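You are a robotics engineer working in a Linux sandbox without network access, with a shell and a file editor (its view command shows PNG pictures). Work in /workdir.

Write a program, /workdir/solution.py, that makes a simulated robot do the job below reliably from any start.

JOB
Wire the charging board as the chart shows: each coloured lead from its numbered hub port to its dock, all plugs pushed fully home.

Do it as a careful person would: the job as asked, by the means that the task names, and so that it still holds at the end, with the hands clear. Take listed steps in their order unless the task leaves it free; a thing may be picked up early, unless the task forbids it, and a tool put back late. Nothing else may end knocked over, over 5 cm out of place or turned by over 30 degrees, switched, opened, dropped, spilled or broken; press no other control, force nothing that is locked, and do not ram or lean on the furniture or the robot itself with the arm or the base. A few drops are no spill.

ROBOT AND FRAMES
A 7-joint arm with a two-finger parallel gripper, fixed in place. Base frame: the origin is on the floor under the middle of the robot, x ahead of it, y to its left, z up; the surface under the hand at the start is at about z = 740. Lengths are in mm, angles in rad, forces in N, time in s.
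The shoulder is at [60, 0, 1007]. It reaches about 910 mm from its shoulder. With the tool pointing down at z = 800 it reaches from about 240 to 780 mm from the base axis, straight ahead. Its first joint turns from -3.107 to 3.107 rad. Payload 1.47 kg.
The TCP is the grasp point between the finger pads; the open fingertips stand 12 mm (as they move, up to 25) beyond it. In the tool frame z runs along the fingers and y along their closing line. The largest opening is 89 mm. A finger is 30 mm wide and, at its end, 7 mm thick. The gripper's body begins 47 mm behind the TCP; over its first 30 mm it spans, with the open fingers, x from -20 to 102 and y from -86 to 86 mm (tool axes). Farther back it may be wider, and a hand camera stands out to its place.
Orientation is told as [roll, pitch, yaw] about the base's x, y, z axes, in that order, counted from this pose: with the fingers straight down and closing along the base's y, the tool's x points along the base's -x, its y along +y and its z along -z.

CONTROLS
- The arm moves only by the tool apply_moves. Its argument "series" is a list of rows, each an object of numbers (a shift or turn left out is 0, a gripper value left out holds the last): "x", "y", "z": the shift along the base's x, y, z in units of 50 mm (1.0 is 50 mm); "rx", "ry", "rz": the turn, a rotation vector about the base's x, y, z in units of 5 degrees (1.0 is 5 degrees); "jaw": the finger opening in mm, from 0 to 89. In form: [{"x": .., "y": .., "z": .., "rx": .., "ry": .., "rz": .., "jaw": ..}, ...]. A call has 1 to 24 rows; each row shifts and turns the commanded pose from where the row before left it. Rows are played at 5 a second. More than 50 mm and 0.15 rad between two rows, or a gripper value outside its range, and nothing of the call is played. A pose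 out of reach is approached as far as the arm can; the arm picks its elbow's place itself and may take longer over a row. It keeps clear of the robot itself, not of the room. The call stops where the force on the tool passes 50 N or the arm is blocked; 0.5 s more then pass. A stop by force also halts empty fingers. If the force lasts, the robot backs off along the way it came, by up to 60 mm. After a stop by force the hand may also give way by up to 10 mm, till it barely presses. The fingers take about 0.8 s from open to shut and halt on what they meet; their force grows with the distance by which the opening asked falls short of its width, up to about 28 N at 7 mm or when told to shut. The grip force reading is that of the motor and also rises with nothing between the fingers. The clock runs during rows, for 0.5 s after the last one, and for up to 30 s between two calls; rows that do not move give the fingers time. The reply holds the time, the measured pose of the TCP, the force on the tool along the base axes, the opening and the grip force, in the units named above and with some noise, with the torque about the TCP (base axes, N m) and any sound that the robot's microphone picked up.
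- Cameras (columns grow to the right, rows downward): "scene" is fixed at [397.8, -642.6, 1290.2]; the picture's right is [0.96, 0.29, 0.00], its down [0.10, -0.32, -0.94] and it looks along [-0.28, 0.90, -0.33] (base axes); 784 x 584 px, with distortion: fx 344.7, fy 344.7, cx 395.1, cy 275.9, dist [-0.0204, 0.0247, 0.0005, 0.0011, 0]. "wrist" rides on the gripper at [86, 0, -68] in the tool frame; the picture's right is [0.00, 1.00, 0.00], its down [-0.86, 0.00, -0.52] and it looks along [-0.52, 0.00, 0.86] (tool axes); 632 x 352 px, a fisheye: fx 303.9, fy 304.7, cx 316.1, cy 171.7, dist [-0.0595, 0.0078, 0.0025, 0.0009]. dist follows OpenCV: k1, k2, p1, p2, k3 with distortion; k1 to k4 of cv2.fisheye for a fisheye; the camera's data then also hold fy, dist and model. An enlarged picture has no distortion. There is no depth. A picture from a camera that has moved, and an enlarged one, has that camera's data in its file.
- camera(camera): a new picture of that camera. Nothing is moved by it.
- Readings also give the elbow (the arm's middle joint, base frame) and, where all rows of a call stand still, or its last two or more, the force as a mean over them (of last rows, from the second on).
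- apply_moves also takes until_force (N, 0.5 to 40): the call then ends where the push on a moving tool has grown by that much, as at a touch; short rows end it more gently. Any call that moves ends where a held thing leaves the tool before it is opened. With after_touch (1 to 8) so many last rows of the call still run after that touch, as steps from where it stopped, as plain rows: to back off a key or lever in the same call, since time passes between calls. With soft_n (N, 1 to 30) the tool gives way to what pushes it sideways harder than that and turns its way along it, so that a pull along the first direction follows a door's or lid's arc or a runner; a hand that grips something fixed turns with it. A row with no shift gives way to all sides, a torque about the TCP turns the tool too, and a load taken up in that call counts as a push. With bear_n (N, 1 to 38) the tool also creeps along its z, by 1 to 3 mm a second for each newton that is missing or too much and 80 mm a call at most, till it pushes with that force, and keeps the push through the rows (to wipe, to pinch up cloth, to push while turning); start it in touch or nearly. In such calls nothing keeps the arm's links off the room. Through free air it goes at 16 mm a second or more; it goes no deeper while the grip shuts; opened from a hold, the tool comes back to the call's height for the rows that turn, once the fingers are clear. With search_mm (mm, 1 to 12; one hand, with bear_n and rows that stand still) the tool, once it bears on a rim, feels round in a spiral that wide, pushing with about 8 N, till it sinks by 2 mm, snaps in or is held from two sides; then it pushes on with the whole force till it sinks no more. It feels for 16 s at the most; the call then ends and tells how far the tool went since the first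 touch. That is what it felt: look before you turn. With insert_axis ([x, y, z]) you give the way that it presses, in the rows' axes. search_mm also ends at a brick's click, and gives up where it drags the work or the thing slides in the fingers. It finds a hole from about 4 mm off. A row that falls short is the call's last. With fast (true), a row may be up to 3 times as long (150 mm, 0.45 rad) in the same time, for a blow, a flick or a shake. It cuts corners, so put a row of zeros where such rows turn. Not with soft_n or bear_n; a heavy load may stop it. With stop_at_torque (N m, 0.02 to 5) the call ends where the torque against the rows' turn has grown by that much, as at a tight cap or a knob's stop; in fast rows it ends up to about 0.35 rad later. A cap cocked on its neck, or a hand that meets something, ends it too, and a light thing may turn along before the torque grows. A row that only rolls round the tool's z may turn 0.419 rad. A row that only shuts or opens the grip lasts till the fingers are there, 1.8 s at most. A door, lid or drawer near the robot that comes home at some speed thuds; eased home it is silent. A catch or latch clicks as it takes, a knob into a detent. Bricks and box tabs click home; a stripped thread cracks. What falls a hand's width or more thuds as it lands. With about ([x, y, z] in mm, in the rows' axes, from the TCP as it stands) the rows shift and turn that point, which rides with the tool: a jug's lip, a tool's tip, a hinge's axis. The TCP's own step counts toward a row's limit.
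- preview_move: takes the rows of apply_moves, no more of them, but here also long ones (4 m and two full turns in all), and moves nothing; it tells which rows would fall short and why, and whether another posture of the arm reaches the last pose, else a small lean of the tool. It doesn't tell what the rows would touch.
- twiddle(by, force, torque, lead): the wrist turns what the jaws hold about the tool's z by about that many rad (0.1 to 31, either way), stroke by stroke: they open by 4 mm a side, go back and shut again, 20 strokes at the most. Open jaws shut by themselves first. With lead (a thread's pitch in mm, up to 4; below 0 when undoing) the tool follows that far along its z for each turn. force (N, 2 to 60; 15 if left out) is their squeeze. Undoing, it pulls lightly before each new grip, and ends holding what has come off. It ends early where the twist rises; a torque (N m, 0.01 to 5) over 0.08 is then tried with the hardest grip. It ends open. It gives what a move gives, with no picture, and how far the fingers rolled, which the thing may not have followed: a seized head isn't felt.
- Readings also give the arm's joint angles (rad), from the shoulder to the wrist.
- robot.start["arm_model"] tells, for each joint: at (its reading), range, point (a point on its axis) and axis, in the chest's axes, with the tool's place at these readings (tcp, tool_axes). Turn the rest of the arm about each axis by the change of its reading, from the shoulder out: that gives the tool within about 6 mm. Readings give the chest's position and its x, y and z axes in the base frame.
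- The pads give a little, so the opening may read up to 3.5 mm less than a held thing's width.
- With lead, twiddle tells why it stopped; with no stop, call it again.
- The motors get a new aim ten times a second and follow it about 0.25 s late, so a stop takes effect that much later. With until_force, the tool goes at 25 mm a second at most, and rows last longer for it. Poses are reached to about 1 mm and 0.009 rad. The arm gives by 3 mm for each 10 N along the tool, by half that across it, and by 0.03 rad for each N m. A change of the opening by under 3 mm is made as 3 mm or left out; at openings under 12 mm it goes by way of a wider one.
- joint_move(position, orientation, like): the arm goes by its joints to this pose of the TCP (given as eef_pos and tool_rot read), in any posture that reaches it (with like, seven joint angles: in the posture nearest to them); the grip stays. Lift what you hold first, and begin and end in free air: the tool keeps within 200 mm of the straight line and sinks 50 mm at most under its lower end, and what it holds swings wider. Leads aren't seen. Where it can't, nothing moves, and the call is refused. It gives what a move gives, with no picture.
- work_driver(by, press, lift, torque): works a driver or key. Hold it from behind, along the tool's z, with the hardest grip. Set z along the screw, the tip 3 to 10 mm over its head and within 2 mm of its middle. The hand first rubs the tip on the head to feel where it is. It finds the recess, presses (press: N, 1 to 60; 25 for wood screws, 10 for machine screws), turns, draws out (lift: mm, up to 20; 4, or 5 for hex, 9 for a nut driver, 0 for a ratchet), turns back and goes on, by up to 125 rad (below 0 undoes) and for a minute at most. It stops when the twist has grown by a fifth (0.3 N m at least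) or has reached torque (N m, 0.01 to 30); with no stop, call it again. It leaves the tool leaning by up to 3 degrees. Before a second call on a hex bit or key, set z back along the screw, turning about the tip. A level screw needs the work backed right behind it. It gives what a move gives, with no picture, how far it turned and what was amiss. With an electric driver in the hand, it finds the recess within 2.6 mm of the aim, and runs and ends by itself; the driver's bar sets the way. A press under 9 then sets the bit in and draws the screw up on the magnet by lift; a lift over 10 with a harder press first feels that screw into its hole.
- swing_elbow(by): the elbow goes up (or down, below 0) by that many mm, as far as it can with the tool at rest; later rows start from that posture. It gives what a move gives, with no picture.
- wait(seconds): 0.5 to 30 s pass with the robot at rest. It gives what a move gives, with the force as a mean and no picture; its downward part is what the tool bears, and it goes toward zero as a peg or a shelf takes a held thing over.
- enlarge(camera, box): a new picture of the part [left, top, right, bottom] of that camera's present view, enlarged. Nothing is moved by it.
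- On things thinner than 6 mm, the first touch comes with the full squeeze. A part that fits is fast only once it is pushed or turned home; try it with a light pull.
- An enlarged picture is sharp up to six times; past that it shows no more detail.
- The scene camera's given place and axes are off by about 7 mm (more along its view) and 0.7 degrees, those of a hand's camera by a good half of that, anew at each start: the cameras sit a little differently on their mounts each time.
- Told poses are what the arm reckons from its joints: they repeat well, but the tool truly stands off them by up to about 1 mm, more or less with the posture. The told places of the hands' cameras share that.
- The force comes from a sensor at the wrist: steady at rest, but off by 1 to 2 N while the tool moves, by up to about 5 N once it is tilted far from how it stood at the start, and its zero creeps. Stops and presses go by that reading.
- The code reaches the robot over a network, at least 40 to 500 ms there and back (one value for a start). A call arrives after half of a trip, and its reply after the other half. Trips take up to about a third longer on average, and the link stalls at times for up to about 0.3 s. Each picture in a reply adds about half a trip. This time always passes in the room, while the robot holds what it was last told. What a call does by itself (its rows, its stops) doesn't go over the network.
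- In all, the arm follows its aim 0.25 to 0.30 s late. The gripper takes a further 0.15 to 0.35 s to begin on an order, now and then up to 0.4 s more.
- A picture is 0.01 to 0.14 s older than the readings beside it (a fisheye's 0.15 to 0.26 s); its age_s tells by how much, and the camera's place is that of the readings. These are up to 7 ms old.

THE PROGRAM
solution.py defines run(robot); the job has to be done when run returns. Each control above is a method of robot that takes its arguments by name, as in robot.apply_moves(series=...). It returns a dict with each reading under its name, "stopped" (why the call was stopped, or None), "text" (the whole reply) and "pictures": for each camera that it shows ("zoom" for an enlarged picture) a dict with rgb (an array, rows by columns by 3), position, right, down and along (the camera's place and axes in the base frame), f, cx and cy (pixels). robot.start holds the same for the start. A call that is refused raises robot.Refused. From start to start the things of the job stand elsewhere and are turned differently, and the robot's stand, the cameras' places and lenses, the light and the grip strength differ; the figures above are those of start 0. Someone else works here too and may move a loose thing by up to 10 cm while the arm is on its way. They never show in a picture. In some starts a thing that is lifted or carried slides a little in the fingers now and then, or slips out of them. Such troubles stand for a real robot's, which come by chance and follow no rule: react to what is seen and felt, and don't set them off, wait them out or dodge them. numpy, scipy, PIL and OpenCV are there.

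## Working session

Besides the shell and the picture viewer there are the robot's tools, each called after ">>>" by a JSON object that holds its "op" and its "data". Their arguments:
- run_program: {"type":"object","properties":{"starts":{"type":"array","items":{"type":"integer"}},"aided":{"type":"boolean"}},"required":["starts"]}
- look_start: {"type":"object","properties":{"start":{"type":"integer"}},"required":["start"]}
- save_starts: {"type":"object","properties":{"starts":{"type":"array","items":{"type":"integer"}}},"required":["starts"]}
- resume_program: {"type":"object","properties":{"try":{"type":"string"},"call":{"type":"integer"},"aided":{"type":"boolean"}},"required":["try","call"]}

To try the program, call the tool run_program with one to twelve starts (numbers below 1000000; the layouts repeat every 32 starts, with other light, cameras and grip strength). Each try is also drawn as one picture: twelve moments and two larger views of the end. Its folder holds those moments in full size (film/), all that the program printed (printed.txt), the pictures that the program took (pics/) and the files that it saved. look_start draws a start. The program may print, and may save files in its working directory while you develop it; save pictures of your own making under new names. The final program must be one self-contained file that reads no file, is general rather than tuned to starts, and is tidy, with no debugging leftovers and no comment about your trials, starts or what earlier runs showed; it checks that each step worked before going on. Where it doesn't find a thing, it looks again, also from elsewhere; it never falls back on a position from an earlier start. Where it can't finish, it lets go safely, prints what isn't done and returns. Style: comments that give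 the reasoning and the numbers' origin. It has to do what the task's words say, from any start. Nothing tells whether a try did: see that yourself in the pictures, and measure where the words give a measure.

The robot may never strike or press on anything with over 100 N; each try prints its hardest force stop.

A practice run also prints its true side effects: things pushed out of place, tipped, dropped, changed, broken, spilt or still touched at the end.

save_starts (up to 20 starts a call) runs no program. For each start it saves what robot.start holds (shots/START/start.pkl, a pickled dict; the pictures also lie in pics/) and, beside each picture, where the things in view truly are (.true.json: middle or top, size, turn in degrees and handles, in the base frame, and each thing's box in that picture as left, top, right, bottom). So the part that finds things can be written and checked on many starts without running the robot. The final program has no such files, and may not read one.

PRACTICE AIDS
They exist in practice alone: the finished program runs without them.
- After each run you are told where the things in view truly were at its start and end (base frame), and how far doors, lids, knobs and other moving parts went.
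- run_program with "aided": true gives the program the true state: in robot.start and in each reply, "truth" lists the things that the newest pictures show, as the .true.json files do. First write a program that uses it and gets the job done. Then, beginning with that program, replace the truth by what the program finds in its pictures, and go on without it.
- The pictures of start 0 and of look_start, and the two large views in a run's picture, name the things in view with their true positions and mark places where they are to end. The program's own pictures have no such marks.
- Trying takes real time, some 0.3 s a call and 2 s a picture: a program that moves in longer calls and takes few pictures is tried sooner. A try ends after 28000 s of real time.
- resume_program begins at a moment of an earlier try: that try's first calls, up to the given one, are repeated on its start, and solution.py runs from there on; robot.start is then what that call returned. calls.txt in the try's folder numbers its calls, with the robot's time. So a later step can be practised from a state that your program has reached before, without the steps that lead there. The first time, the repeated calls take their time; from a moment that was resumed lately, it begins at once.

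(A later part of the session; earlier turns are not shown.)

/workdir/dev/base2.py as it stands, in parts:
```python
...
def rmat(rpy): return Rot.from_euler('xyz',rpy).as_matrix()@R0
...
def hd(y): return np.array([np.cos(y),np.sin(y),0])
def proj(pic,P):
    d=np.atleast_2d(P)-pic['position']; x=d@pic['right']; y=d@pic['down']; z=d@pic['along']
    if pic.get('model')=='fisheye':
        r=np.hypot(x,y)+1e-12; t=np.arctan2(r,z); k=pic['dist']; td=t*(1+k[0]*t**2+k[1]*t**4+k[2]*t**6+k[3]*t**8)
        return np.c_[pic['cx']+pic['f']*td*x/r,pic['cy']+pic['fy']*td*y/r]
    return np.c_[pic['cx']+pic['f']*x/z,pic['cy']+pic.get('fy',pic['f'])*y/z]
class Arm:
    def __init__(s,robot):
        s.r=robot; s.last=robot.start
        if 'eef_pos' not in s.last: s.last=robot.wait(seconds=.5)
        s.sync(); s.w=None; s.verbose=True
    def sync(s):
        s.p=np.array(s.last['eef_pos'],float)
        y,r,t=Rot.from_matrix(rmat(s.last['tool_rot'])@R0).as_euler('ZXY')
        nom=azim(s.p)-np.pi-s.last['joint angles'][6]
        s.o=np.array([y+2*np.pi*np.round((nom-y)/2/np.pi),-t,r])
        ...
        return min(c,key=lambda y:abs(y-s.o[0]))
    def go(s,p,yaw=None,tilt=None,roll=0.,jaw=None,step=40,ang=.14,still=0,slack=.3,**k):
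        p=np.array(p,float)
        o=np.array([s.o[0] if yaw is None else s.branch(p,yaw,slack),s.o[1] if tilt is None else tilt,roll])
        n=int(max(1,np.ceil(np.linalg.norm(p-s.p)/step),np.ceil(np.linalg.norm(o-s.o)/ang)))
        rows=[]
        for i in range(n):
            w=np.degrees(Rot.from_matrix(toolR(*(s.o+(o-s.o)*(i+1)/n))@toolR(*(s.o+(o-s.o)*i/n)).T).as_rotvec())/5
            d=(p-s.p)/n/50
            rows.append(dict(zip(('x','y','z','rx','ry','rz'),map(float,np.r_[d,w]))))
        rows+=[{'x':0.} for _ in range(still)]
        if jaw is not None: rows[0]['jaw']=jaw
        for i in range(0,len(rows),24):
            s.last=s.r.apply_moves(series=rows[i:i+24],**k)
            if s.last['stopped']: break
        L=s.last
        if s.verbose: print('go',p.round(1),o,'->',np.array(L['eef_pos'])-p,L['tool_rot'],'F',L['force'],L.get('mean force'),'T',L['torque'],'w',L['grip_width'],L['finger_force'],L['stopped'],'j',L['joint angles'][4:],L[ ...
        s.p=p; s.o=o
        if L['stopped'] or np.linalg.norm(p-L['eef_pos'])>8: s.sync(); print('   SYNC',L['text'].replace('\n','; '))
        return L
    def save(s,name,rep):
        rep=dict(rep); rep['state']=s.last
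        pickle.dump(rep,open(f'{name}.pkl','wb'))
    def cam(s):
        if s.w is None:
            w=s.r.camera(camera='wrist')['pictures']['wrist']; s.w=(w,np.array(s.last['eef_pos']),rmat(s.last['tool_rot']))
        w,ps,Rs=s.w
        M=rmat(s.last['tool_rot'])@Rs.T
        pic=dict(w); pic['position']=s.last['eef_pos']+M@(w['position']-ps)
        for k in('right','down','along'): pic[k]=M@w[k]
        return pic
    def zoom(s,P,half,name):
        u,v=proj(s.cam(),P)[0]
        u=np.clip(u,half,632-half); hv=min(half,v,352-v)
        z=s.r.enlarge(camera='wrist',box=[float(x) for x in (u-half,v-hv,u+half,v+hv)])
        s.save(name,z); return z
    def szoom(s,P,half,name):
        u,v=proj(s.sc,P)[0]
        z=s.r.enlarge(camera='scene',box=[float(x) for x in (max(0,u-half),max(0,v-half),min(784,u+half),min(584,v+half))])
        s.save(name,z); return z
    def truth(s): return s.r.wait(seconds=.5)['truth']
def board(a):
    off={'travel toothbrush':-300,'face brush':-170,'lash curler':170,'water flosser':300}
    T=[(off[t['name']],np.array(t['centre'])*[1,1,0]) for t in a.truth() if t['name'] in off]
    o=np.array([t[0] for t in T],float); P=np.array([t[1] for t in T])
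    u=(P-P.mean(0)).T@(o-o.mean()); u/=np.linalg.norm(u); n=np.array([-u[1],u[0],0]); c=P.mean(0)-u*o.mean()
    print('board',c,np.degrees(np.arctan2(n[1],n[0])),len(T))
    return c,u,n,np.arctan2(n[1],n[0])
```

View /workdir/dev/v.jpg

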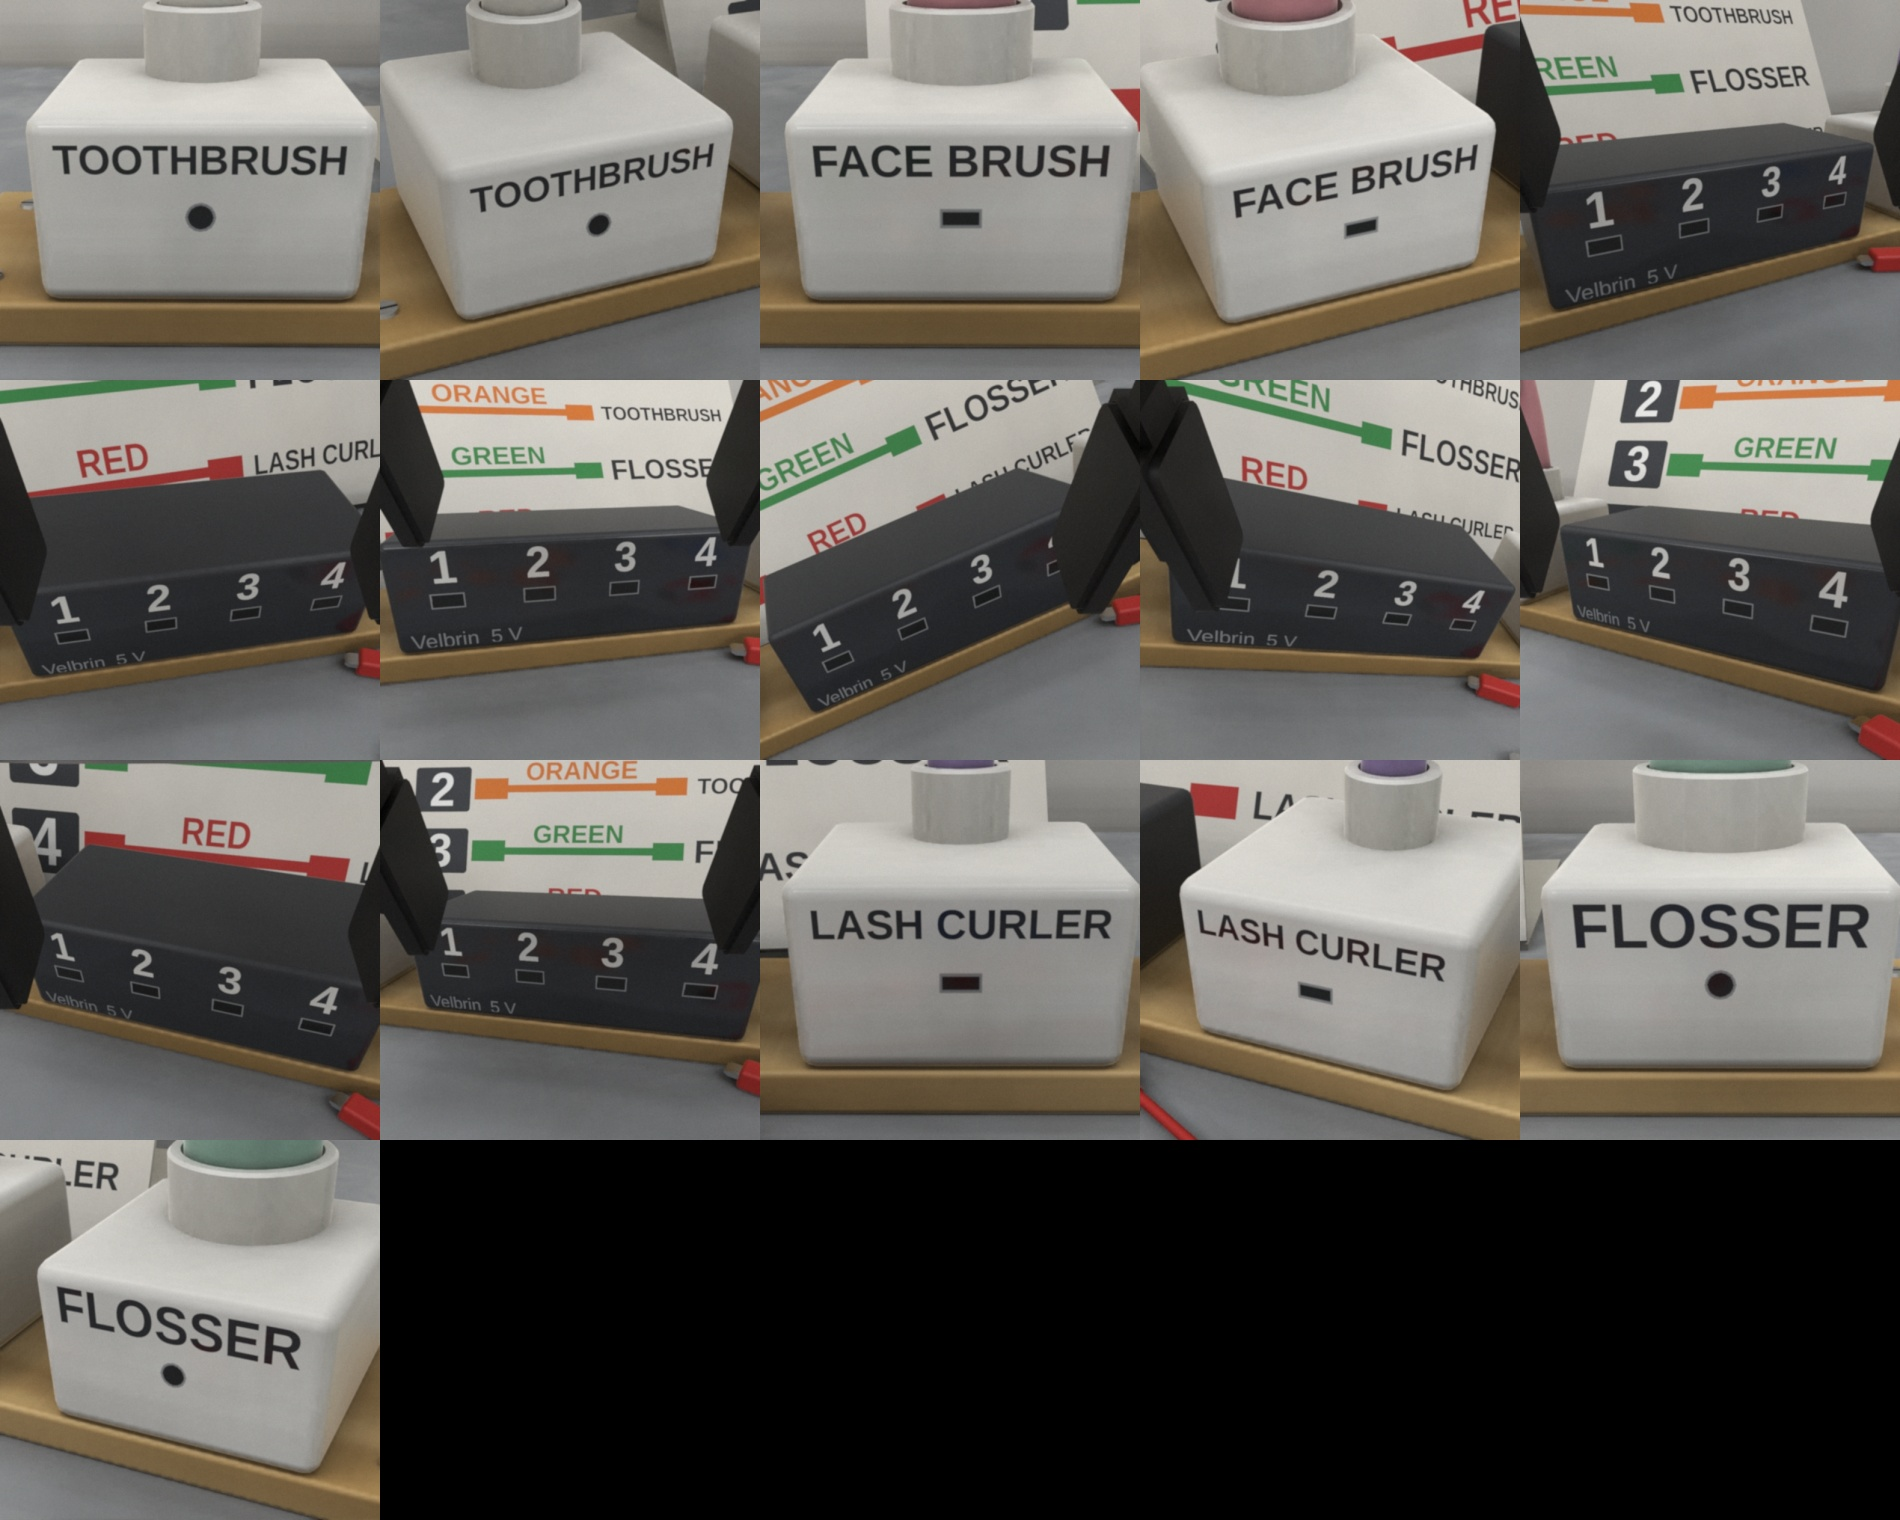

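View /workdir/dev/v2.jpg

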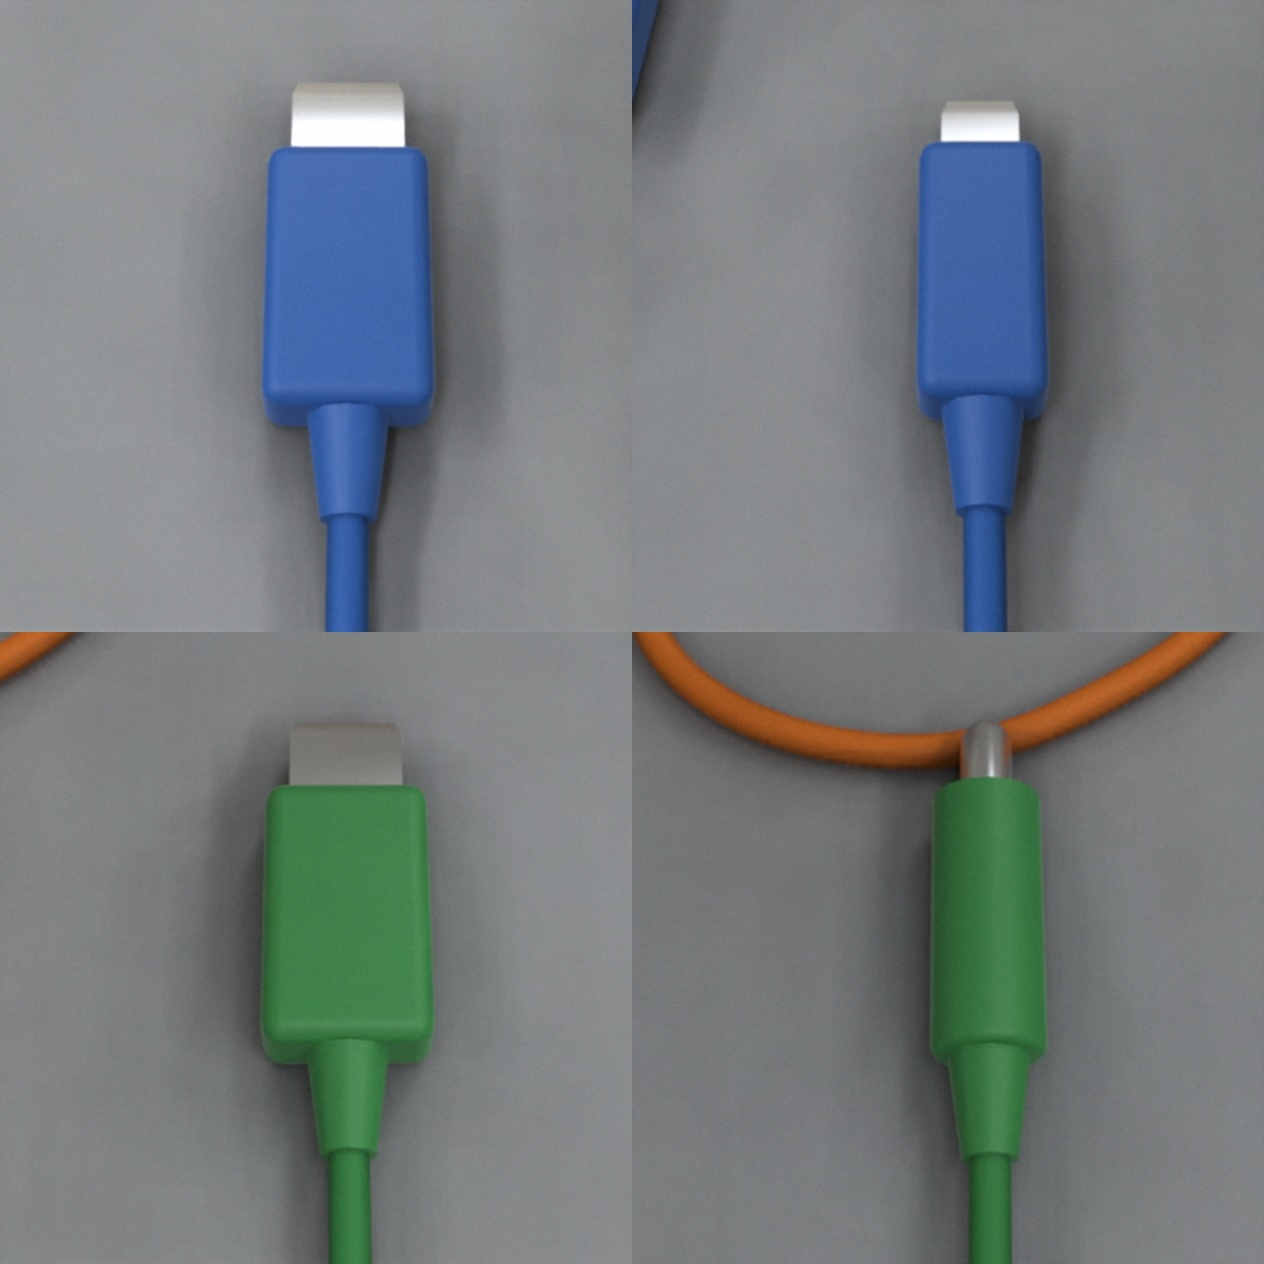

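```bash
cd /workdir; cat > dev/ba.py <<'E'
import sys,glob
exec(open('dev/base2.py').read())
from scipy.optimize import least_squares
def rect(pic,O,U,V,w,h,s):
    a,b=np.meshgrid(np.arange(-w,w+1e-6,s),np.arange(-h,h+1e-6,s))
    uv=proj(pic,O+a.reshape(-1,1)*U+b.reshape(-1,1)*V).astype(np.float32).reshape(*a.shape,2)
    return cv2.remap(pic['rgb'],uv[...,0],uv[...,1],cv2.INTER_LINEAR)
def tmpl(kind,s):
    a,b=np.meshgrid(np.arange(-9,9+1e-6,s),np.arange(-5.5,5.5+1e-6,s))
    if kind=='hub':
        d=np.maximum(abs(a)-6.75,abs(b)-3); return np.exp(-d**2/.4).astype(np.float32)
    if kind=='c': d=np.maximum(abs(a)-4.7,abs(b)-1.9)
    else: d=np.hypot(a,b)-3.3
    return np.clip(d*2,-1,1).astype(np.float32)
def run(dirn):
    c,u,n,yaw=pickle.load(open(dirn+'/board.pkl','rb'))
    obs=[]; tiles=[]
    S={-300:[(-300,'b')],-170:[(-170,'c')],0:[(-54,'hub'),(-18,'hub'),(18,'hub'),(54,'hub')],170:[(170,'c')],300:[(300,'b')]}
    for f in sorted(glob.glob(dirn+'/v*.pkl')):
        d=pickle.load(open(f,'rb')); pic=d['pictures']['zoom']; o=int(f.split('_')[-1][:-4])
        for so,kind in S[o]:
            O=c+u*so-n*42+Z*778; s=.1
            im=rect(pic,O,u,-Z,20,14,s); g=cv2.cvtColor(im,cv2.COLOR_RGB2GRAY).astype(np.float32)
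            T=tmpl(kind,s); r=cv2.matchTemplate(g,T,cv2.TM_CCOEFF_NORMED); _,sc,_,(x,y)=cv2.minMaxLoc(r)
            x+=T.shape[1]//2; y+=T.shape[0]//2
            P=O+u*(x*s-20)-Z*(y*s-14)
            cv2.circle(im,(x,y),4,(255,0,0),-1); cv2.putText(im,'%.2f'%sc,(5,30),0,1,(0,255,0),2); tiles.append(im[::2,::2,::-1])
            if sc>.6: obs.append((so,pic,d['state'],proj(pic,P)[0]))
    while len(tiles)%8: tiles.append(tiles[0]*0)
    cv2.imwrite('dev/v.jpg',np.vstack([np.hstack(tiles[i:i+8]) for i in range(0,len(tiles),8)]))
    keys=sorted({o[0] for o in obs})
    def res(x):
        out=[]
        for so,pic,st,uv in obs:
            k=keys.index(so); P=x[6+3*k:9+3*k]; R=rmat(st['tool_rot']); dR=Rot.from_rotvec(R@x[3:6]/100).as_matrix()
            q=dict(pic); q['position']=pic['position']+R@x[:3]
            for a in('right','down','along'): q[a]=dR@pic[a]
            out+=list((proj(q,P)[0]-uv)/pic['f']*np.linalg.norm(P-q['position']))
        return np.r_[out,x[:3]/4*.2,x[3:6]/.7*.2]
    x0=np.r_[np.zeros(6),np.ravel([c+u*k-n*42+Z*778 for k in keys])]
    r=least_squares(res,x0,loss='soft_l1',f_scale=.3); print('cam',r.x[:6],'rms',np.sqrt(np.mean(r.fun[:-6]**2)),len(obs))
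    print('sd',np.sqrt(np.diag(np.linalg.inv(r.jac.T@r.jac)))[:9]*.2)
    P=r.x[6:].reshape(-1,3); uu=P[-1]-P[0]; uu[2]=0; uu/=np.linalg.norm(uu); nn=np.cross(Z,uu); cc=P.mean(0)*[1,1,0]
    print(np.c_[(P-cc)@uu,(P-cc)@nn,P[:,2]].T,'face off',(cc-c)@nn,(cc-c)@uu,np.degrees(np.arctan2(nn[1],nn[0])),cc)
    return r.x
for d in sys.argv[1:]: run(d)
E
python3 dev/ba.py runs/008_start0 runs/008_start9
```

```text
cam [-0.46 -0.05  0.22  0.02 -0.   -0.01] rms 0.12986072478752397 6
sd [3.98 2.48 3.72 0.69 0.67 0.69 1.33 2.35 4.24]
[[-298.95 -169.83  163.13  305.65]
 [  27.03   12.48  -66.54   27.03]
 [ 779.24  779.39  794.58  753.32]] face off -52.042906786771155 -2.585379941082306 48.49959288102172 [479.08 393.74   0.  ]
cam [-0. -0. -0.  0. -0.  0.] rms 2.4094115184376746e-09 4
sd [4.  4.  4.  0.7 0.7 0.7 nan nan nan]
[[-299.83 -170.22  170.07  299.98]
 [   0.02   -0.01   -0.02    0.02]
 [ 770.65  770.65  770.56  770.74]] face off -44.81840712022381 0.7062781014646831 43.14748347301028 [384.62 457.83   0.  ]/workdir/dev/ba.py:42: RuntimeWarning: invalid value encountered in sqrt
  print('sd',np.sqrt(np.diag(np.linalg.inv(r.jac.T@r.jac)))[:9]*.2)
```

View /workdir/dev/v.jpg

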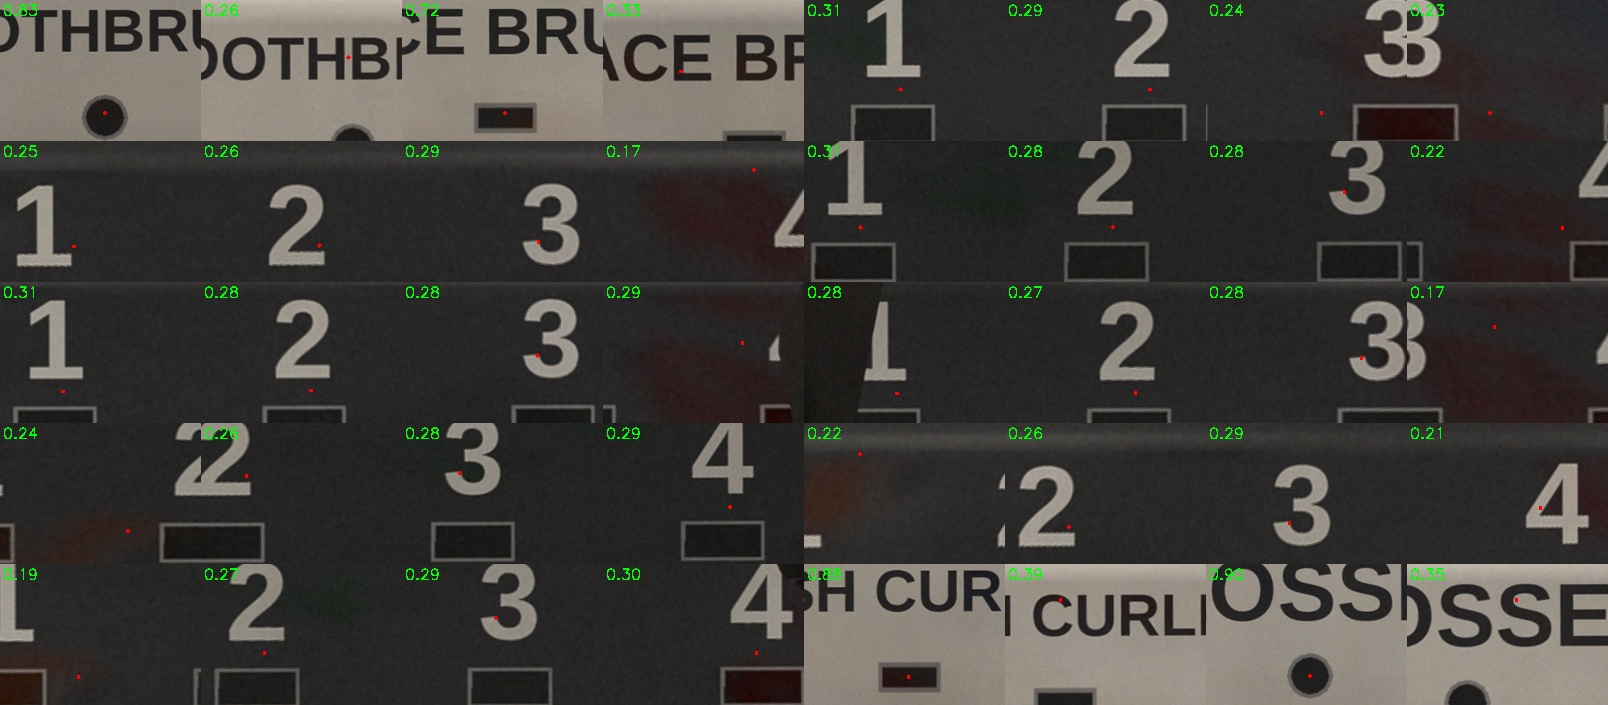

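```bash
cd /workdir; sed -i 's/n\*42/n*55/g; s/(-54,/(-60,/; s/(-18,/(-20,/; s/(18,/(20,/; s/(54,/(60,/; s/abs(a)-6.75,abs(b)-3)/abs(a)-7.2,abs(b)-3.3)/; s/-9,9+1e-6/-10,10+1e-6/; s/abs(a)-4.7,abs(b)-1.9/abs(a)-5.2,abs(b)-2.2/; s/hypot(a,b)-3.3/hypot(a,b)-3.8/; s/sc>.6/sc>.45/' dev/ba.py; python3 dev/ba.py runs/008_start0 runs/008_start9
```

```text
cam [ 4.68  3.02 -4.62 -0.43 -0.37  0.18] rms 0.09196147282667813 40
sd [0.94 0.44 0.77 0.32 0.2  0.23 0.55 0.4  0.56]
[[-299.96 -170.17  -60.49  -20.15   20.22   60.61  169.97  299.97]
 [   0.24    0.12   -0.19   -0.15   -0.01    0.04   -0.3     0.24]
 [ 779.15  779.24  779.41  779.35  779.22  779.14  779.59  779.38]] face off -59.20511306401141 0.008388190076868293 41.85598072278486 [471.41 391.49   0.  ]
cam [-4.8   1.25  0.41 -0.62 -0.08  0.78] rms 0.12180375309776593 40
sd [0.93 0.46 0.76 0.34 0.21 0.26 0.55 0.4  0.58]
[[-299.86 -170.04  -59.78  -20.03   19.81   59.69  170.14  300.07]
 [   0.1    -0.12    0.04   -0.     -0.05   -0.1     0.02    0.1 ]
 [ 780.14  780.25  780.82  780.49  780.18  779.87  780.49  780.58]] face off -61.086662697643305 -0.5789633736458165 43.18195337805187 [371.89 447.62   0.  ]
```

View /workdir/dev/v.jpg

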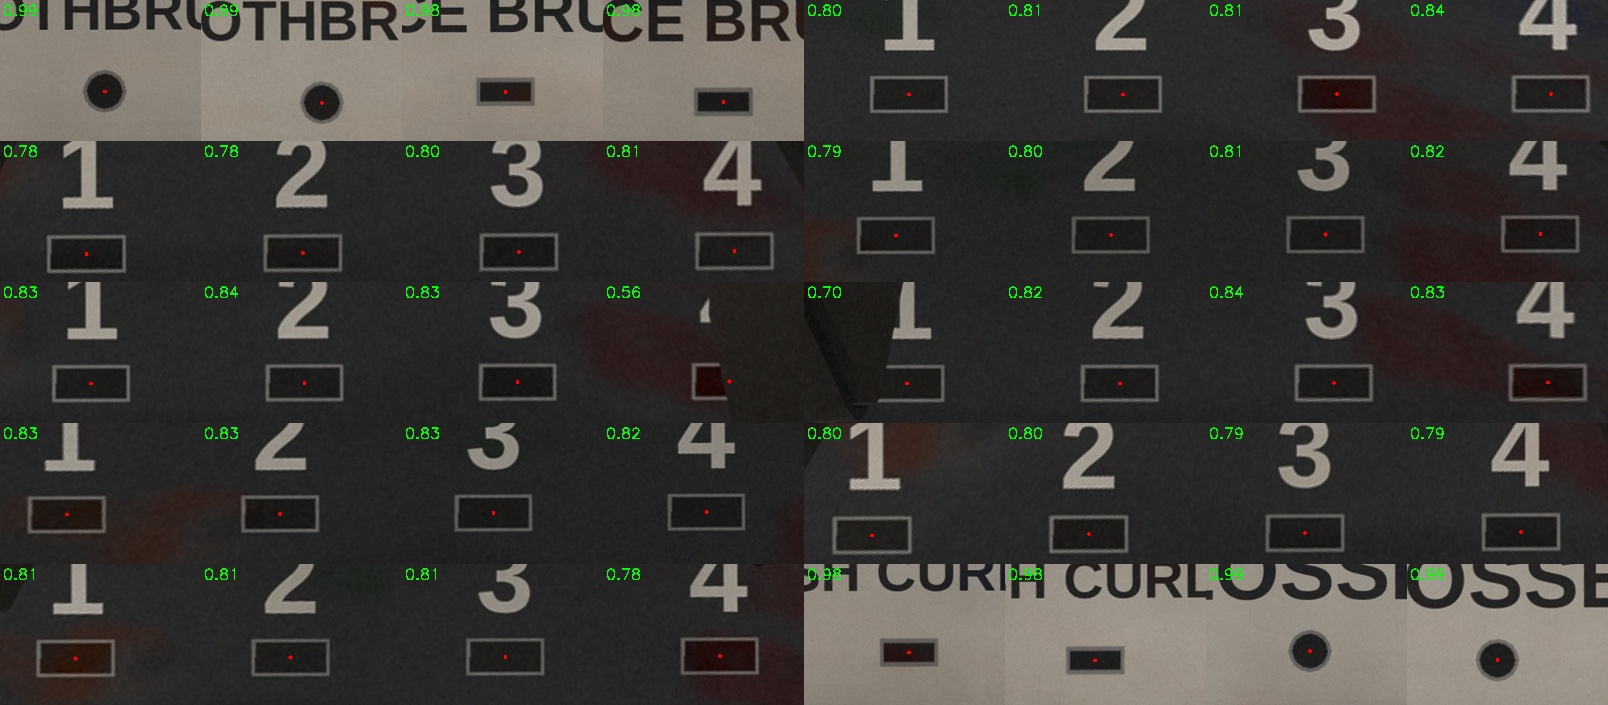

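```bash
cd /workdir; python3 - <<'E'
s=open('dev/ba.py').read()
s=s.replace("    return r.x\n","""    def res2(y):
        uu=hd(y[8]-np.pi/2); return res(np.r_[y[:6],np.ravel([np.r_[y[6:8],780]+uu*k for k in keys])])
    r2=least_squares(res2,np.r_[r.x[:6],cc[:2],yaw],loss='soft_l1',f_scale=.3); print('rigid',r2.x,'%.4f'%r2.x[8],np.sqrt(np.mean(r2.fun[:-6]**2)),np.sqrt(np.diag(np.linalg.inv(r2.jac.T@r2.jac)))*.2)
    return r.x
""")
open('dev/ba.py','w').write(s)
s=open('dev/base2.py').read()
s=s.replace("""        p=np.array(p,float)
        o=""","""        p=np.array(p,float)
        if fresh: s.sync()
        o=""").replace("slack=.3,**k","slack=.3,fresh=True,**k")
s=s.replace("""print('go',p.round(1),o,'->',np.array(L['eef_pos'])-p,L['tool_rot'],'F',L['force'],L.get('mean force'),'T',L['torque'],'w',L['grip_width'],L['finger_force'],L['stopped'],'j',L['joint angles'][4:],L['elbow'][2])""","""s.show('go')""")
s=s.replace("""s.sync(); print('   SYNC',L['text'].replace('\\n','; '))""","s.sync()")
s=s.replace("    def save(","""    def show(s,tag):
        L=s.last; B=getattr(s,'B',np.eye(3)); O=getattr(s,'O',np.zeros(3))
        extra=[l for l in L['text'].split('\\n') if l.split(':')[0] not in('clock','eef_pos','tool_rot','force','torque','grip_width','finger_force','joint angles','elbow','chest position','chest axes','mean force',"joints allow a turn about the tool's z of")]
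        print(tag,L['clock'],'p',(B@(L['eef_pos']-O)).round(1),L['tool_rot'],'F',(B@L.get('mean force',L['force'])).round(1),'T',(B@L['torque']).round(2),'w',L['grip_width'],L['finger_force'],'j7',L['joint angles'][6],L['elbow'][2],*extra)
    def rel(s,d,n=1,still=0,jaw=None,tag='rel',**k):
        d=np.array(d,float)/n/50
        rows=[dict(x=float(d[0]),y=float(d[1]),z=float(d[2])) for _ in range(n)]+[{'x':0.} for _ in range(still)]
        if jaw is not None: rows[0]['jaw']=jaw
        s.last=s.r.apply_moves(series=rows,**k); s.sync()
        if s.verbose: s.show(tag)
        return s.last
    def plugs(s,col):
        T=[t for t in s.truth() if t['name']==col+' plug']
        return sorted(T,key=lambda t:-t['size'][0])
    def save(""")
s+="""
def pl(t): return '%s %s yaw %s tilt %s z %s'%(t['size'][0],t['centre'],t['yaw'],t['tilt'],t['foot_top_z'])
"""
open('dev/base2.py','w').write(s)
E
python3 dev/ba.py runs/008_start0 runs/008_start9 | grep rigid
```

```text
rigid [  3.28   3.12  -3.81  -0.28  -0.43   0.16 471.51 391.45   0.73] 0.7310 0.11450887628660147 [0.26 0.39 0.27 0.14 0.17 0.12 0.14 0.15 0.  ]
rigid [ -4.19   1.19   0.03  -0.    -0.01   0.26 372.02 447.32   0.75] 0.7550 0.150728781389247 [0.25 0.39 0.27 0.15 0.17 0.12 0.15 0.15 0.  ]
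```

```bash
cd /workdir; cat dev/base2.py > solution.py; cat >> solution.py <<'E'
def run(robot):
    a=Arm(robot); a.sc=robot.start['pictures']['scene']
    yaw=.7310; n=hd(yaw); u=hd(yaw-np.pi/2); c=np.array([471.51,391.45,780])
    a.B=np.array([u,n,Z]); a.O=c
    robot.camera(camera='wrist')
    a.go([330,200,950],2.4-2*np.pi,0,jaw=30)
    A,B=a.plugs('blue'); print(pl(A),pl(B))
    y=np.radians(A['yaw']+90); P=np.array(A['centre'])-hd(y)*5
    a.go(P*[1,1,0]+Z*790,y,0,still=2)
    a.rel([0,0,-20],4,still=2)
    a.rel([0,0,-10],10,until_force=3,tag='touch'); zt=a.p[2]
    a.rel([0,0,0],still=2)
    a.rel([0,0,2.5],still=2)
    a.zoom(a.p-Z*20,100,'open')
    a.rel([0,0,0],jaw=0,still=5,tag='shut')
    a.zoom(a.p-Z*20,100,'held0')
    a.rel([0,0,50],5,still=2)
    a.zoom(a.p-Z*20,100,'held1')
    print(*map(pl,a.plugs('blue')))
    S=c-u*60
    a.go(S-n*110+Z*50,yaw,0,step=20,still=2)
    print(*map(pl,a.plugs('blue')))
    a.go(S-n*45+Z*21,yaw,0,step=10,still=3,slack=.5)
    print(*map(pl,a.plugs('blue')))
    a.zoom(a.p-Z*20,100,'held2'); a.szoom(a.p,50,'side'); a.save('w',robot.camera(camera='wrist'))
E
```

```text
(no output)
```

>>> {"op": "run_program", "data": {"starts": [0], "aided": true}}

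```text
start 0: the program ran to its end; ended at 35 s after 23 calls; force stops 0; side effects: ch blue lead a is still touched; picture: runs/009_start0/film.png
truly, at the start (base frame, mm): blue lead middle [528.0, 60.0, 743.0]; blue plug middle [402.0, 128.0, 745.0], turned 54.0 degrees; blue plug middle [454.0, 152.0, 745.0], turned 61.0 degrees; orange lead middle [287.0, 382.0, 743.0]; orange plug middle [340.0, 255.0, 745.0], turned -118.0 degrees; orange plug middle [368.0, 308.0, 746.0], turned -118.0 degrees; green lead middle [96.0, 504.0, 743.0]; green plug middle [193.0, 412.0, 745.0], turned -121.0 degrees; green plug middle [224.0, 464.0, 746.0], turned -121.0 degrees; red lead middle [548.0, 169.0, 744.0]; red plug middle [477.0, 269.0, 745.0], turned 18.0 degrees; red plug middle [525.0, 308.0, 745.0], turned 18.0 degrees; face brush middle [401.0, 556.0, 853.0], turned -48.0 degrees; travel toothbrush middle [316.0, 655.0, 915.0], turned -48.0 degrees
truly, at the end (base frame, mm): blue lead middle [366.0, 233.0, 751.0]; blue plug middle [401.0, 409.0, 778.0], turned -48.0 degrees; blue plug middle [465.0, 236.0, 745.0], turned -10.0 degrees; orange lead middle [287.0, 382.0, 743.0]; orange plug middle [340.0, 255.0, 745.0], turned -118.0 degrees; orange plug middle [368.0, 308.0, 746.0], turned -118.0 degrees; green lead middle [96.0, 504.0, 743.0]; green plug middle [193.0, 412.0, 745.0], turned -121.0 degrees; green plug middle [224.0, 464.0, 746.0], turned -121.0 degrees; red lead middle [473.0, 178.0, 743.0]; red plug middle [483.0, 306.0, 745.0], turned -2.0 degrees; red plug middle [526.0, 298.0, 745.0], turned -9.0 degrees; face brush middle [401.0, 556.0, 853.0], turned -48.0 degrees; lash curler middle [630.0, 306.0, 864.0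], turned -48.0 degrees; wiring chart middle [635.0, 546.0, 873.0], turned -42.0 degrees; travel toothbrush middle [316.0, 655.0, 915.0], turned -48.0 degrees
go 7.3 p [  48.5 -234.3  169.4] [0.0, -0.004, 2.395] F [ 0.1  0.1 -0.1] T [-0.02  0.02  0.  ] w 30.0 0.1 j7 1.239 1291.2
17.0 [402.0, 128.0, 745.0] yaw 54.0 tilt 90 z [740.0, 750.0] 13.0 [454.0, 152.0, 745.0] yaw 61.0 tilt 88 z [740.0, 751.0]
go 10.7 p [ 154.4 -227.    10.3] [0.0, 0.007, 2.517] F [ 0.3  0.1 -0.5] T [0.03 0.   0.  ] w 30.0 0.0 j7 0.986 1298.9
rel 12.6 p [ 154.2 -227.5  -10.4] [0.0, 0.007, 2.517] F [-0.1 -0.2  0.1] T [0.02 0.01 0.01] w 30.0 0.2 j7 1.014 1295.1
touch 14.9 p [ 154.8 -226.5  -14.8] [0.0, 0.007, 2.517] F [ 0.  -0.1  0.2] T [ 0.03 -0.03  0.  ] w 30.0 0.2 j7 1.021 1293.1 stopped in row 8: the force on the tool changed by as much as was asked; the commanded pose now lies on the row's line, as far along as the tool got
rel 16.3 p [ 154.6 -226.7  -14.8] [0.0, 0.007, 2.517] F [-0.1 -0.   0.1] T [0.02 0.01 0.  ] w 30.0 0.1 j7 1.021 1293.1
rel 17.7 p [ 154.7 -226.9  -12.4] [0.0, 0.007, 2.517] F [-0.2 -0.2 -0. ] T [ 0.02 -0.02  0.  ] w 30.0 0.1 j7 1.018 1293.9
shut 20.8 p [ 154.7 -226.9  -12.4] [0.0, 0.007, 2.517] F [-0.2 -0.2 -0. ] T [0.01 0.   0.  ] w 16.8 27.4 j7 1.018 1293.9
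rel 23.3 p [ 154.7 -226.9   37.4] [-0.002, 0.007, 2.517] F [-0.3 -0.2 -0.1] T [-0.01 -0.02  0.  ] w 16.8 28.0 j7 0.962 1303.0
17.0 [402.0, 128.0, 795.0] yaw 54.0 tilt 90 z [790.0, 800.0] 13.0 [454.0, 152.0, 746.0] yaw 61.0 tilt 88 z [740.0, 752.0]
go 28.9 p [ -60.1 -109.6   50.2] [0.002, -0.007, 0.733] F [ 0.1 -0.1  0. ] T [0.01 0.04 0.01] w 17.1 27.7 j7 3.051 1277.8
17.0 [354.0, 367.0, 808.0] yaw -47.0 tilt 91 z [803.0, 813.0] 13.0 [465.0, 236.0, 745.0] yaw -10.0 tilt 89 z [740.0, 751.0]
go 33.2 p [-60.2 -45.5  20.7] [0.004, 0.0, 0.731] F [-0.1 -0.  -0.2] T [ 0.01 -0.02  0.01] w 17.1 27.6 j7 2.929 1235.1
17.0 [401.0, 409.0, 778.0] yaw -48.0 tilt 90 z [773.0, 783.0] 13.0 [465.0, 236.0, 745.0] yaw -10.0 tilt 89 z [740.0, 751.0]
```

```bash
cd /workdir; cat > dev/show.py <<'E'
import sys,glob,pickle,cv2,numpy as np,os
d=sys.argv[1] if os.path.isdir(sys.argv[1]) else sorted(glob.glob('runs/*_start*'))[-1]
names=[a for a in sys.argv[1:] if not os.path.isdir(a)]
S=int(os.environ.get('S',500)); C=int(os.environ.get('C',3)); ims=[]
for nm in names:
  for f in sorted(glob.glob(f'{d}/{nm}.pkl')):
    p=list(pickle.load(open(f,'rb'))['pictures'].values())[0]; im=p['rgb'][:,:,::-1]
    if p['down'][2]>0: im=im[::-1,::-1]
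    k=S/max(im.shape[:2]); im=cv2.resize(im,None,fx=k,fy=k,interpolation=cv2.INTER_AREA); t=np.zeros((S,S,3),np.uint8); t[:im.shape[0],:im.shape[1]]=im[:S,:S]
    cv2.putText(t,os.path.basename(f)[:-4],(5,20),0,.6,(0,255,255),2); ims.append(t)
while len(ims)%C: ims.append(ims[0]*0)
cv2.imwrite('dev/v.jpg',np.vstack([np.hstack(ims[i:i+C]) for i in range(0,len(ims),C)]))
E
python3 dev/show.py open held0 held1 held2 side w
```

```text
(no output)
```

View /workdir/dev/v.jpg

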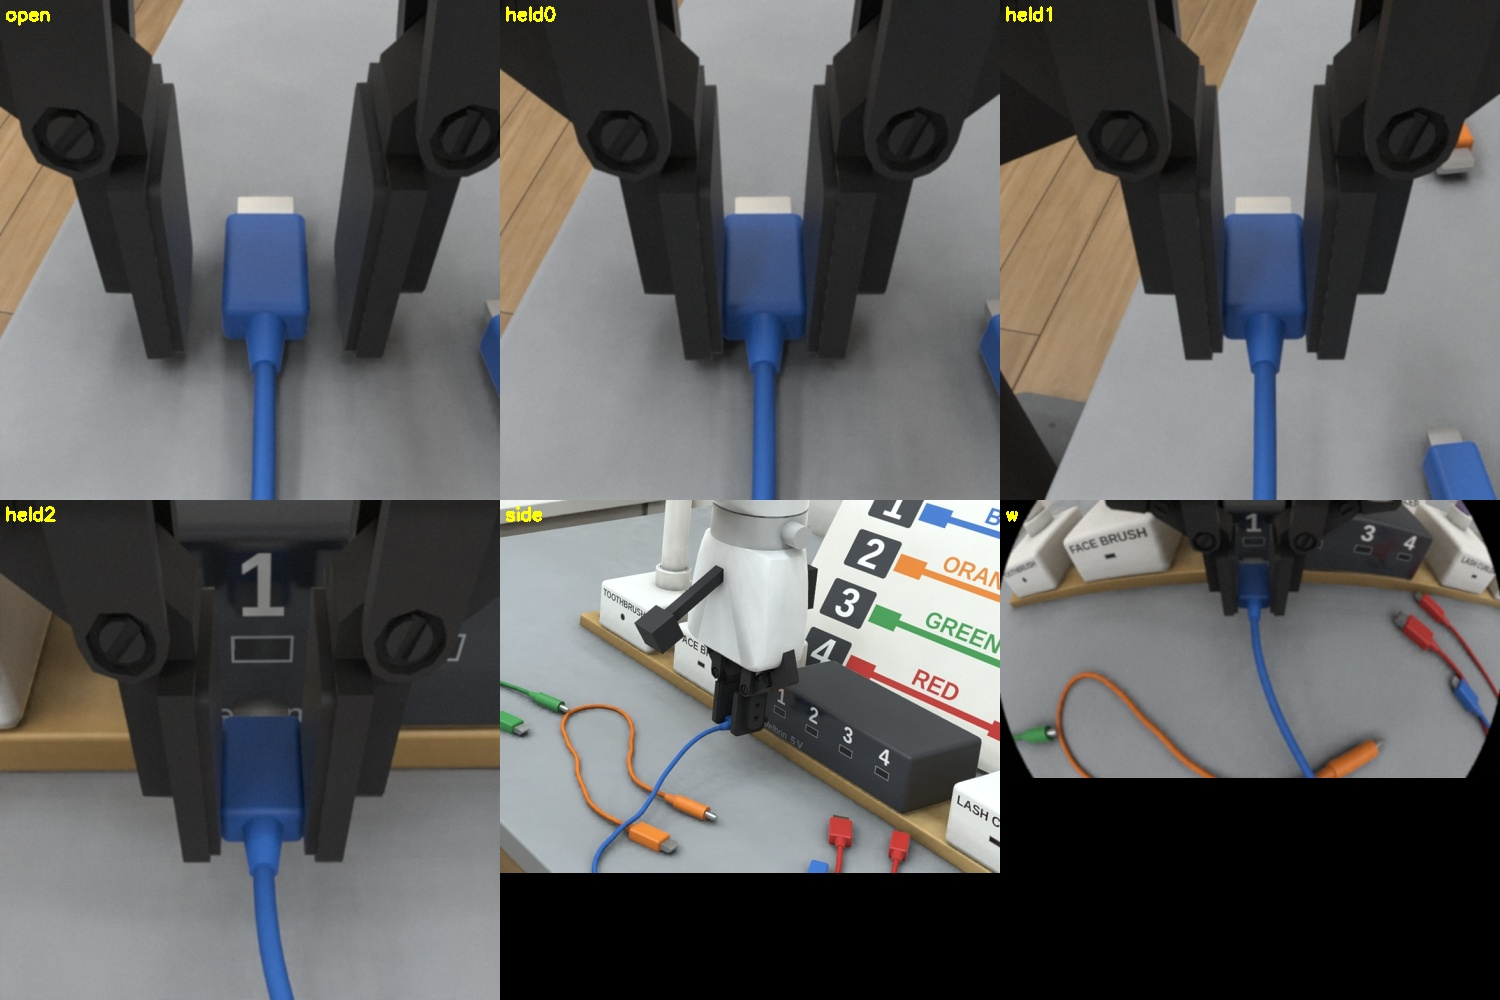

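```bash
cd /workdir; cat dev/base2.py > solution.py; cat >> solution.py <<'E'
def run(robot):
    a=Arm(robot)
    yaw=.7310; n=hd(yaw); u=hd(yaw-np.pi/2); c=np.array([471.51,391.45,780])
    S=c-u*60
    a.B=np.array([u,n,Z]); a.O=S+Z*22.6
    for du,dz in[(4,0),(3,0),(2,0),(1,0),(-4,0),(-3,0),(-2,0),(-1,0),(0,3),(0,2),(0,1),(0,-3),(0,-2),(0,-1),(0,0)]:
        a.verbose=False
        a.go(a.O-n*33+u*du+Z*dz,yaw,0,still=1,slack=.5)
        a.go(a.O-n*33+u*du+Z*dz,yaw,0,still=1,slack=.5)
        p0=a.B@(a.p-a.O)
        L=a.rel(n*12,24,until_force=3)
        print(du,dz,p0,a.B@(a.p-a.O),a.B@L['force'],bool(L['stopped']))
        if (du,dz)!=(0,0): a.rel(-n*(33+(a.p-a.O)@n),2)
    a.verbose=True
    for i in range(10):
        a.rel(n*1,1,still=2)
        if abs(a.last['mean force']@n)>35: break
    print(*map(pl,a.plugs('blue')))
    a.zoom(a.p-Z*20,100,'in')
E
```

```text
(no output)
```

>>> {"op": "resume_program", "data": {"try": "runs/009_start0", "call": 23, "aided": true}}

```text
start 0: the program ran to its end; ended at 154 s after 72 calls; force stops 0; side effects: ch blue lead a is still touched; picture: runs/010_start0/film.png
truly, at the start (base frame, mm): blue lead middle [528.0, 60.0, 743.0]; blue plug middle [402.0, 128.0, 745.0], turned 54.0 degrees; blue plug middle [454.0, 152.0, 745.0], turned 61.0 degrees; orange lead middle [287.0, 382.0, 743.0]; orange plug middle [340.0, 255.0, 745.0], turned -118.0 degrees; orange plug middle [368.0, 308.0, 746.0], turned -118.0 degrees; green lead middle [96.0, 504.0, 743.0]; green plug middle [193.0, 412.0, 745.0], turned -121.0 degrees; green plug middle [224.0, 464.0, 746.0], turned -121.0 degrees; red lead middle [548.0, 169.0, 744.0]; red plug middle [477.0, 269.0, 745.0], turned 18.0 degrees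; red plug middle [525.0, 308.0, 745.0], turned 18.0 degrees; face brush middle [401.0, 556.0, 853.0], turned -48.0 degrees; travel toothbrush middle [316.0, 655.0, 915.0], turned -48.0 degrees
truly, at the end (base frame, mm): blue lead middle [363.0, 253.0, 753.0]; blue plug middle [418.0, 424.0, 781.0], turned -48.0 degrees; blue plug middle [467.0, 246.0, 745.0], turned -19.0 degrees; orange lead middle [287.0, 382.0, 743.0]; orange plug middle [340.0, 255.0, 745.0], turned -118.0 degrees; orange plug middle [368.0, 308.0, 746.0], turned -118.0 degrees; green lead middle [96.0, 504.0, 743.0]; green plug middle [193.0, 412.0, 745.0], turned -121.0 degrees; green plug middle [224.0, 464.0, 746.0], turned -121.0 degrees; red lead middle [464.0, 186.0, 743.0]; red plug middle [497.0, 311.0, 745.0], turned -11.0 degrees; red plug middle [526.0, 297.0, 745.0], turned -12.0 degrees; face brush middle [401.0, 556.0, 853.0], turned -48.0 degrees; wiring chart middle [635.0, 546.0, 873.0], turned -42.0 degrees; lash curler middle [630.0, 306.0, 864.0], turned -48.0 degrees; travel toothbrush middle [316.0, 655.0, 915.0], turned -48.0 degrees
4 0 [  4. -33.   0.] [  3.78 -28.17  -0.6 ] [ 0.05 -0.99  0.  ] True
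3 0 [  3. -33.   0.] [  3.35 -28.2   -0.1 ] [-0.1  -0.71  0.  ] True
2 0 [  2. -33.   0.] [  2.71 -28.16   0.1 ] [ 0.08 -0.21  0.  ] True
1 0 [  1. -33.   0.] [  1.69 -27.51  -0.2 ] [-0.35 -0.09 -0.5 ] True
-4 0 [ -4. -33.   0.] [ -4.02 -28.03   0.4 ] [-0.11 -0.57  0.  ] True
-3 0 [ -3. -33.   0.] [ -2.32 -28.08  -0.8 ] [ 0.16 -0.27 -0.1 ] True
-2 0 [ -2. -33.   0.] [ -1.46 -28.32  -0.3 ] [ 0.06  0.22 -0.3 ] True
-1 0 [ -1. -33.   0.] [ -0.86 -27.5   -0.3 ] [ 0.36 -0.19 -0.1 ] True
0 3 [ -0. -33.   3.] [  1.08 -28.04   2.4 ] [ 0.16 -0.42 -0.2 ] True
0 2 [ -0. -33.   2.] [  0.34 -27.51   1.3 ] [ 0.16 -0.27 -0.1 ] True
0 1 [ -0. -33.   1.] [  0.47 -27.22   1.  ] [ 0.4  -0.76  1.7 ] True
0 -3 [ -0. -33.  -3.] [  0.86 -27.98  -3.7 ] [ 0.45 -0.54 -0.5 ] True
0 -2 [ -0. -33.  -2.] [  0.99 -27.69  -2.8 ] [ 0.24 -0.48 -0.2 ] True
0 -1 [ -0. -33.  -1.] [  0.62 -27.35  -0.7 ] [ 0.38 -0.48  0.1 ] True
0 0 [ -0. -33.   0.] [  0.27 -27.58   0.8 ] [ 0.23 -0.34  0.8 ] True
rel 139.4 p [  0.3 -27.1   0.8] [-0.004, -0.003, 0.729] F [ 0.1 -2.3  2.6] T [0.03 0.05 0.01] w 16.8 27.7 j7 2.946 1228.0
rel 140.7 p [  0.5 -26.7   0.8] [-0.005, -0.002, 0.728] F [ 0.7 -3.4  3.2] T [-0.01  0.02 -0.01] w 16.8 28.6 j7 2.948 1227.0
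rel 142.1 p [  0.4 -26.4   0.8] [-0.005, -0.002, 0.728] F [ 0.9 -4.3  3.5] T [-0.01  0.03 -0.01] w 16.8 27.7 j7 2.95 1227.1
rel 143.5 p [  0.3 -25.9   0.7] [-0.004, 0.0, 0.728] F [ 0.6 -5.9  4.2] T [0.02 0.04 0.  ] w 16.8 28.5 j7 2.948 1227.0
rel 144.8 p [  0.2 -25.8   0.8] [-0.003, 0.002, 0.728] F [ 0.7 -7.2  4.8] T [-0.    0.04  0.  ] w 16.8 28.0 j7 2.948 1225.9
rel 146.2 p [  0.4 -25.4   0.8] [-0.003, 0.003, 0.729] F [ 0.2 -8.9  5.5] T [-0.02  0.03  0.01] w 16.8 27.8 j7 2.948 1226.0
rel 147.6 p [  0.2 -24.3   1. ] [-0.003, 0.005, 0.728] F [  0.5 -10.    6.1] T [-0.02  0.02  0.  ] w 16.8 27.9 j7 2.948 1224.9
rel 148.9 p [  0.2 -24.3   1. ] [-0.004, 0.007, 0.728] F [  0.6 -11.7   6.9] T [-0.08  0.03  0.  ] w 16.8 28.0 j7 2.95 1225.1
rel 150.2 p [  0.3 -23.5   0.9] [-0.004, 0.007, 0.728] F [  0.3 -11.8   6.7] T [-0.09  0.02  0.  ] w 16.8 27.8 j7 2.948 1225.1
rel 151.6 p [  0.4 -23.4   0.9] [-0.004, 0.008, 0.728] F [  0.2 -14.    7.8] T [-0.14  0.01  0.01] w 16.8 28.3 j7 2.948 1224.1
17.0 [418.0, 424.0, 781.0] yaw -48.0 tilt 87 z [775.0, 787.0] 13.0 [467.0, 246.0, 745.0] yaw -19.0 tilt 88 z [740.0, 751.0]
```

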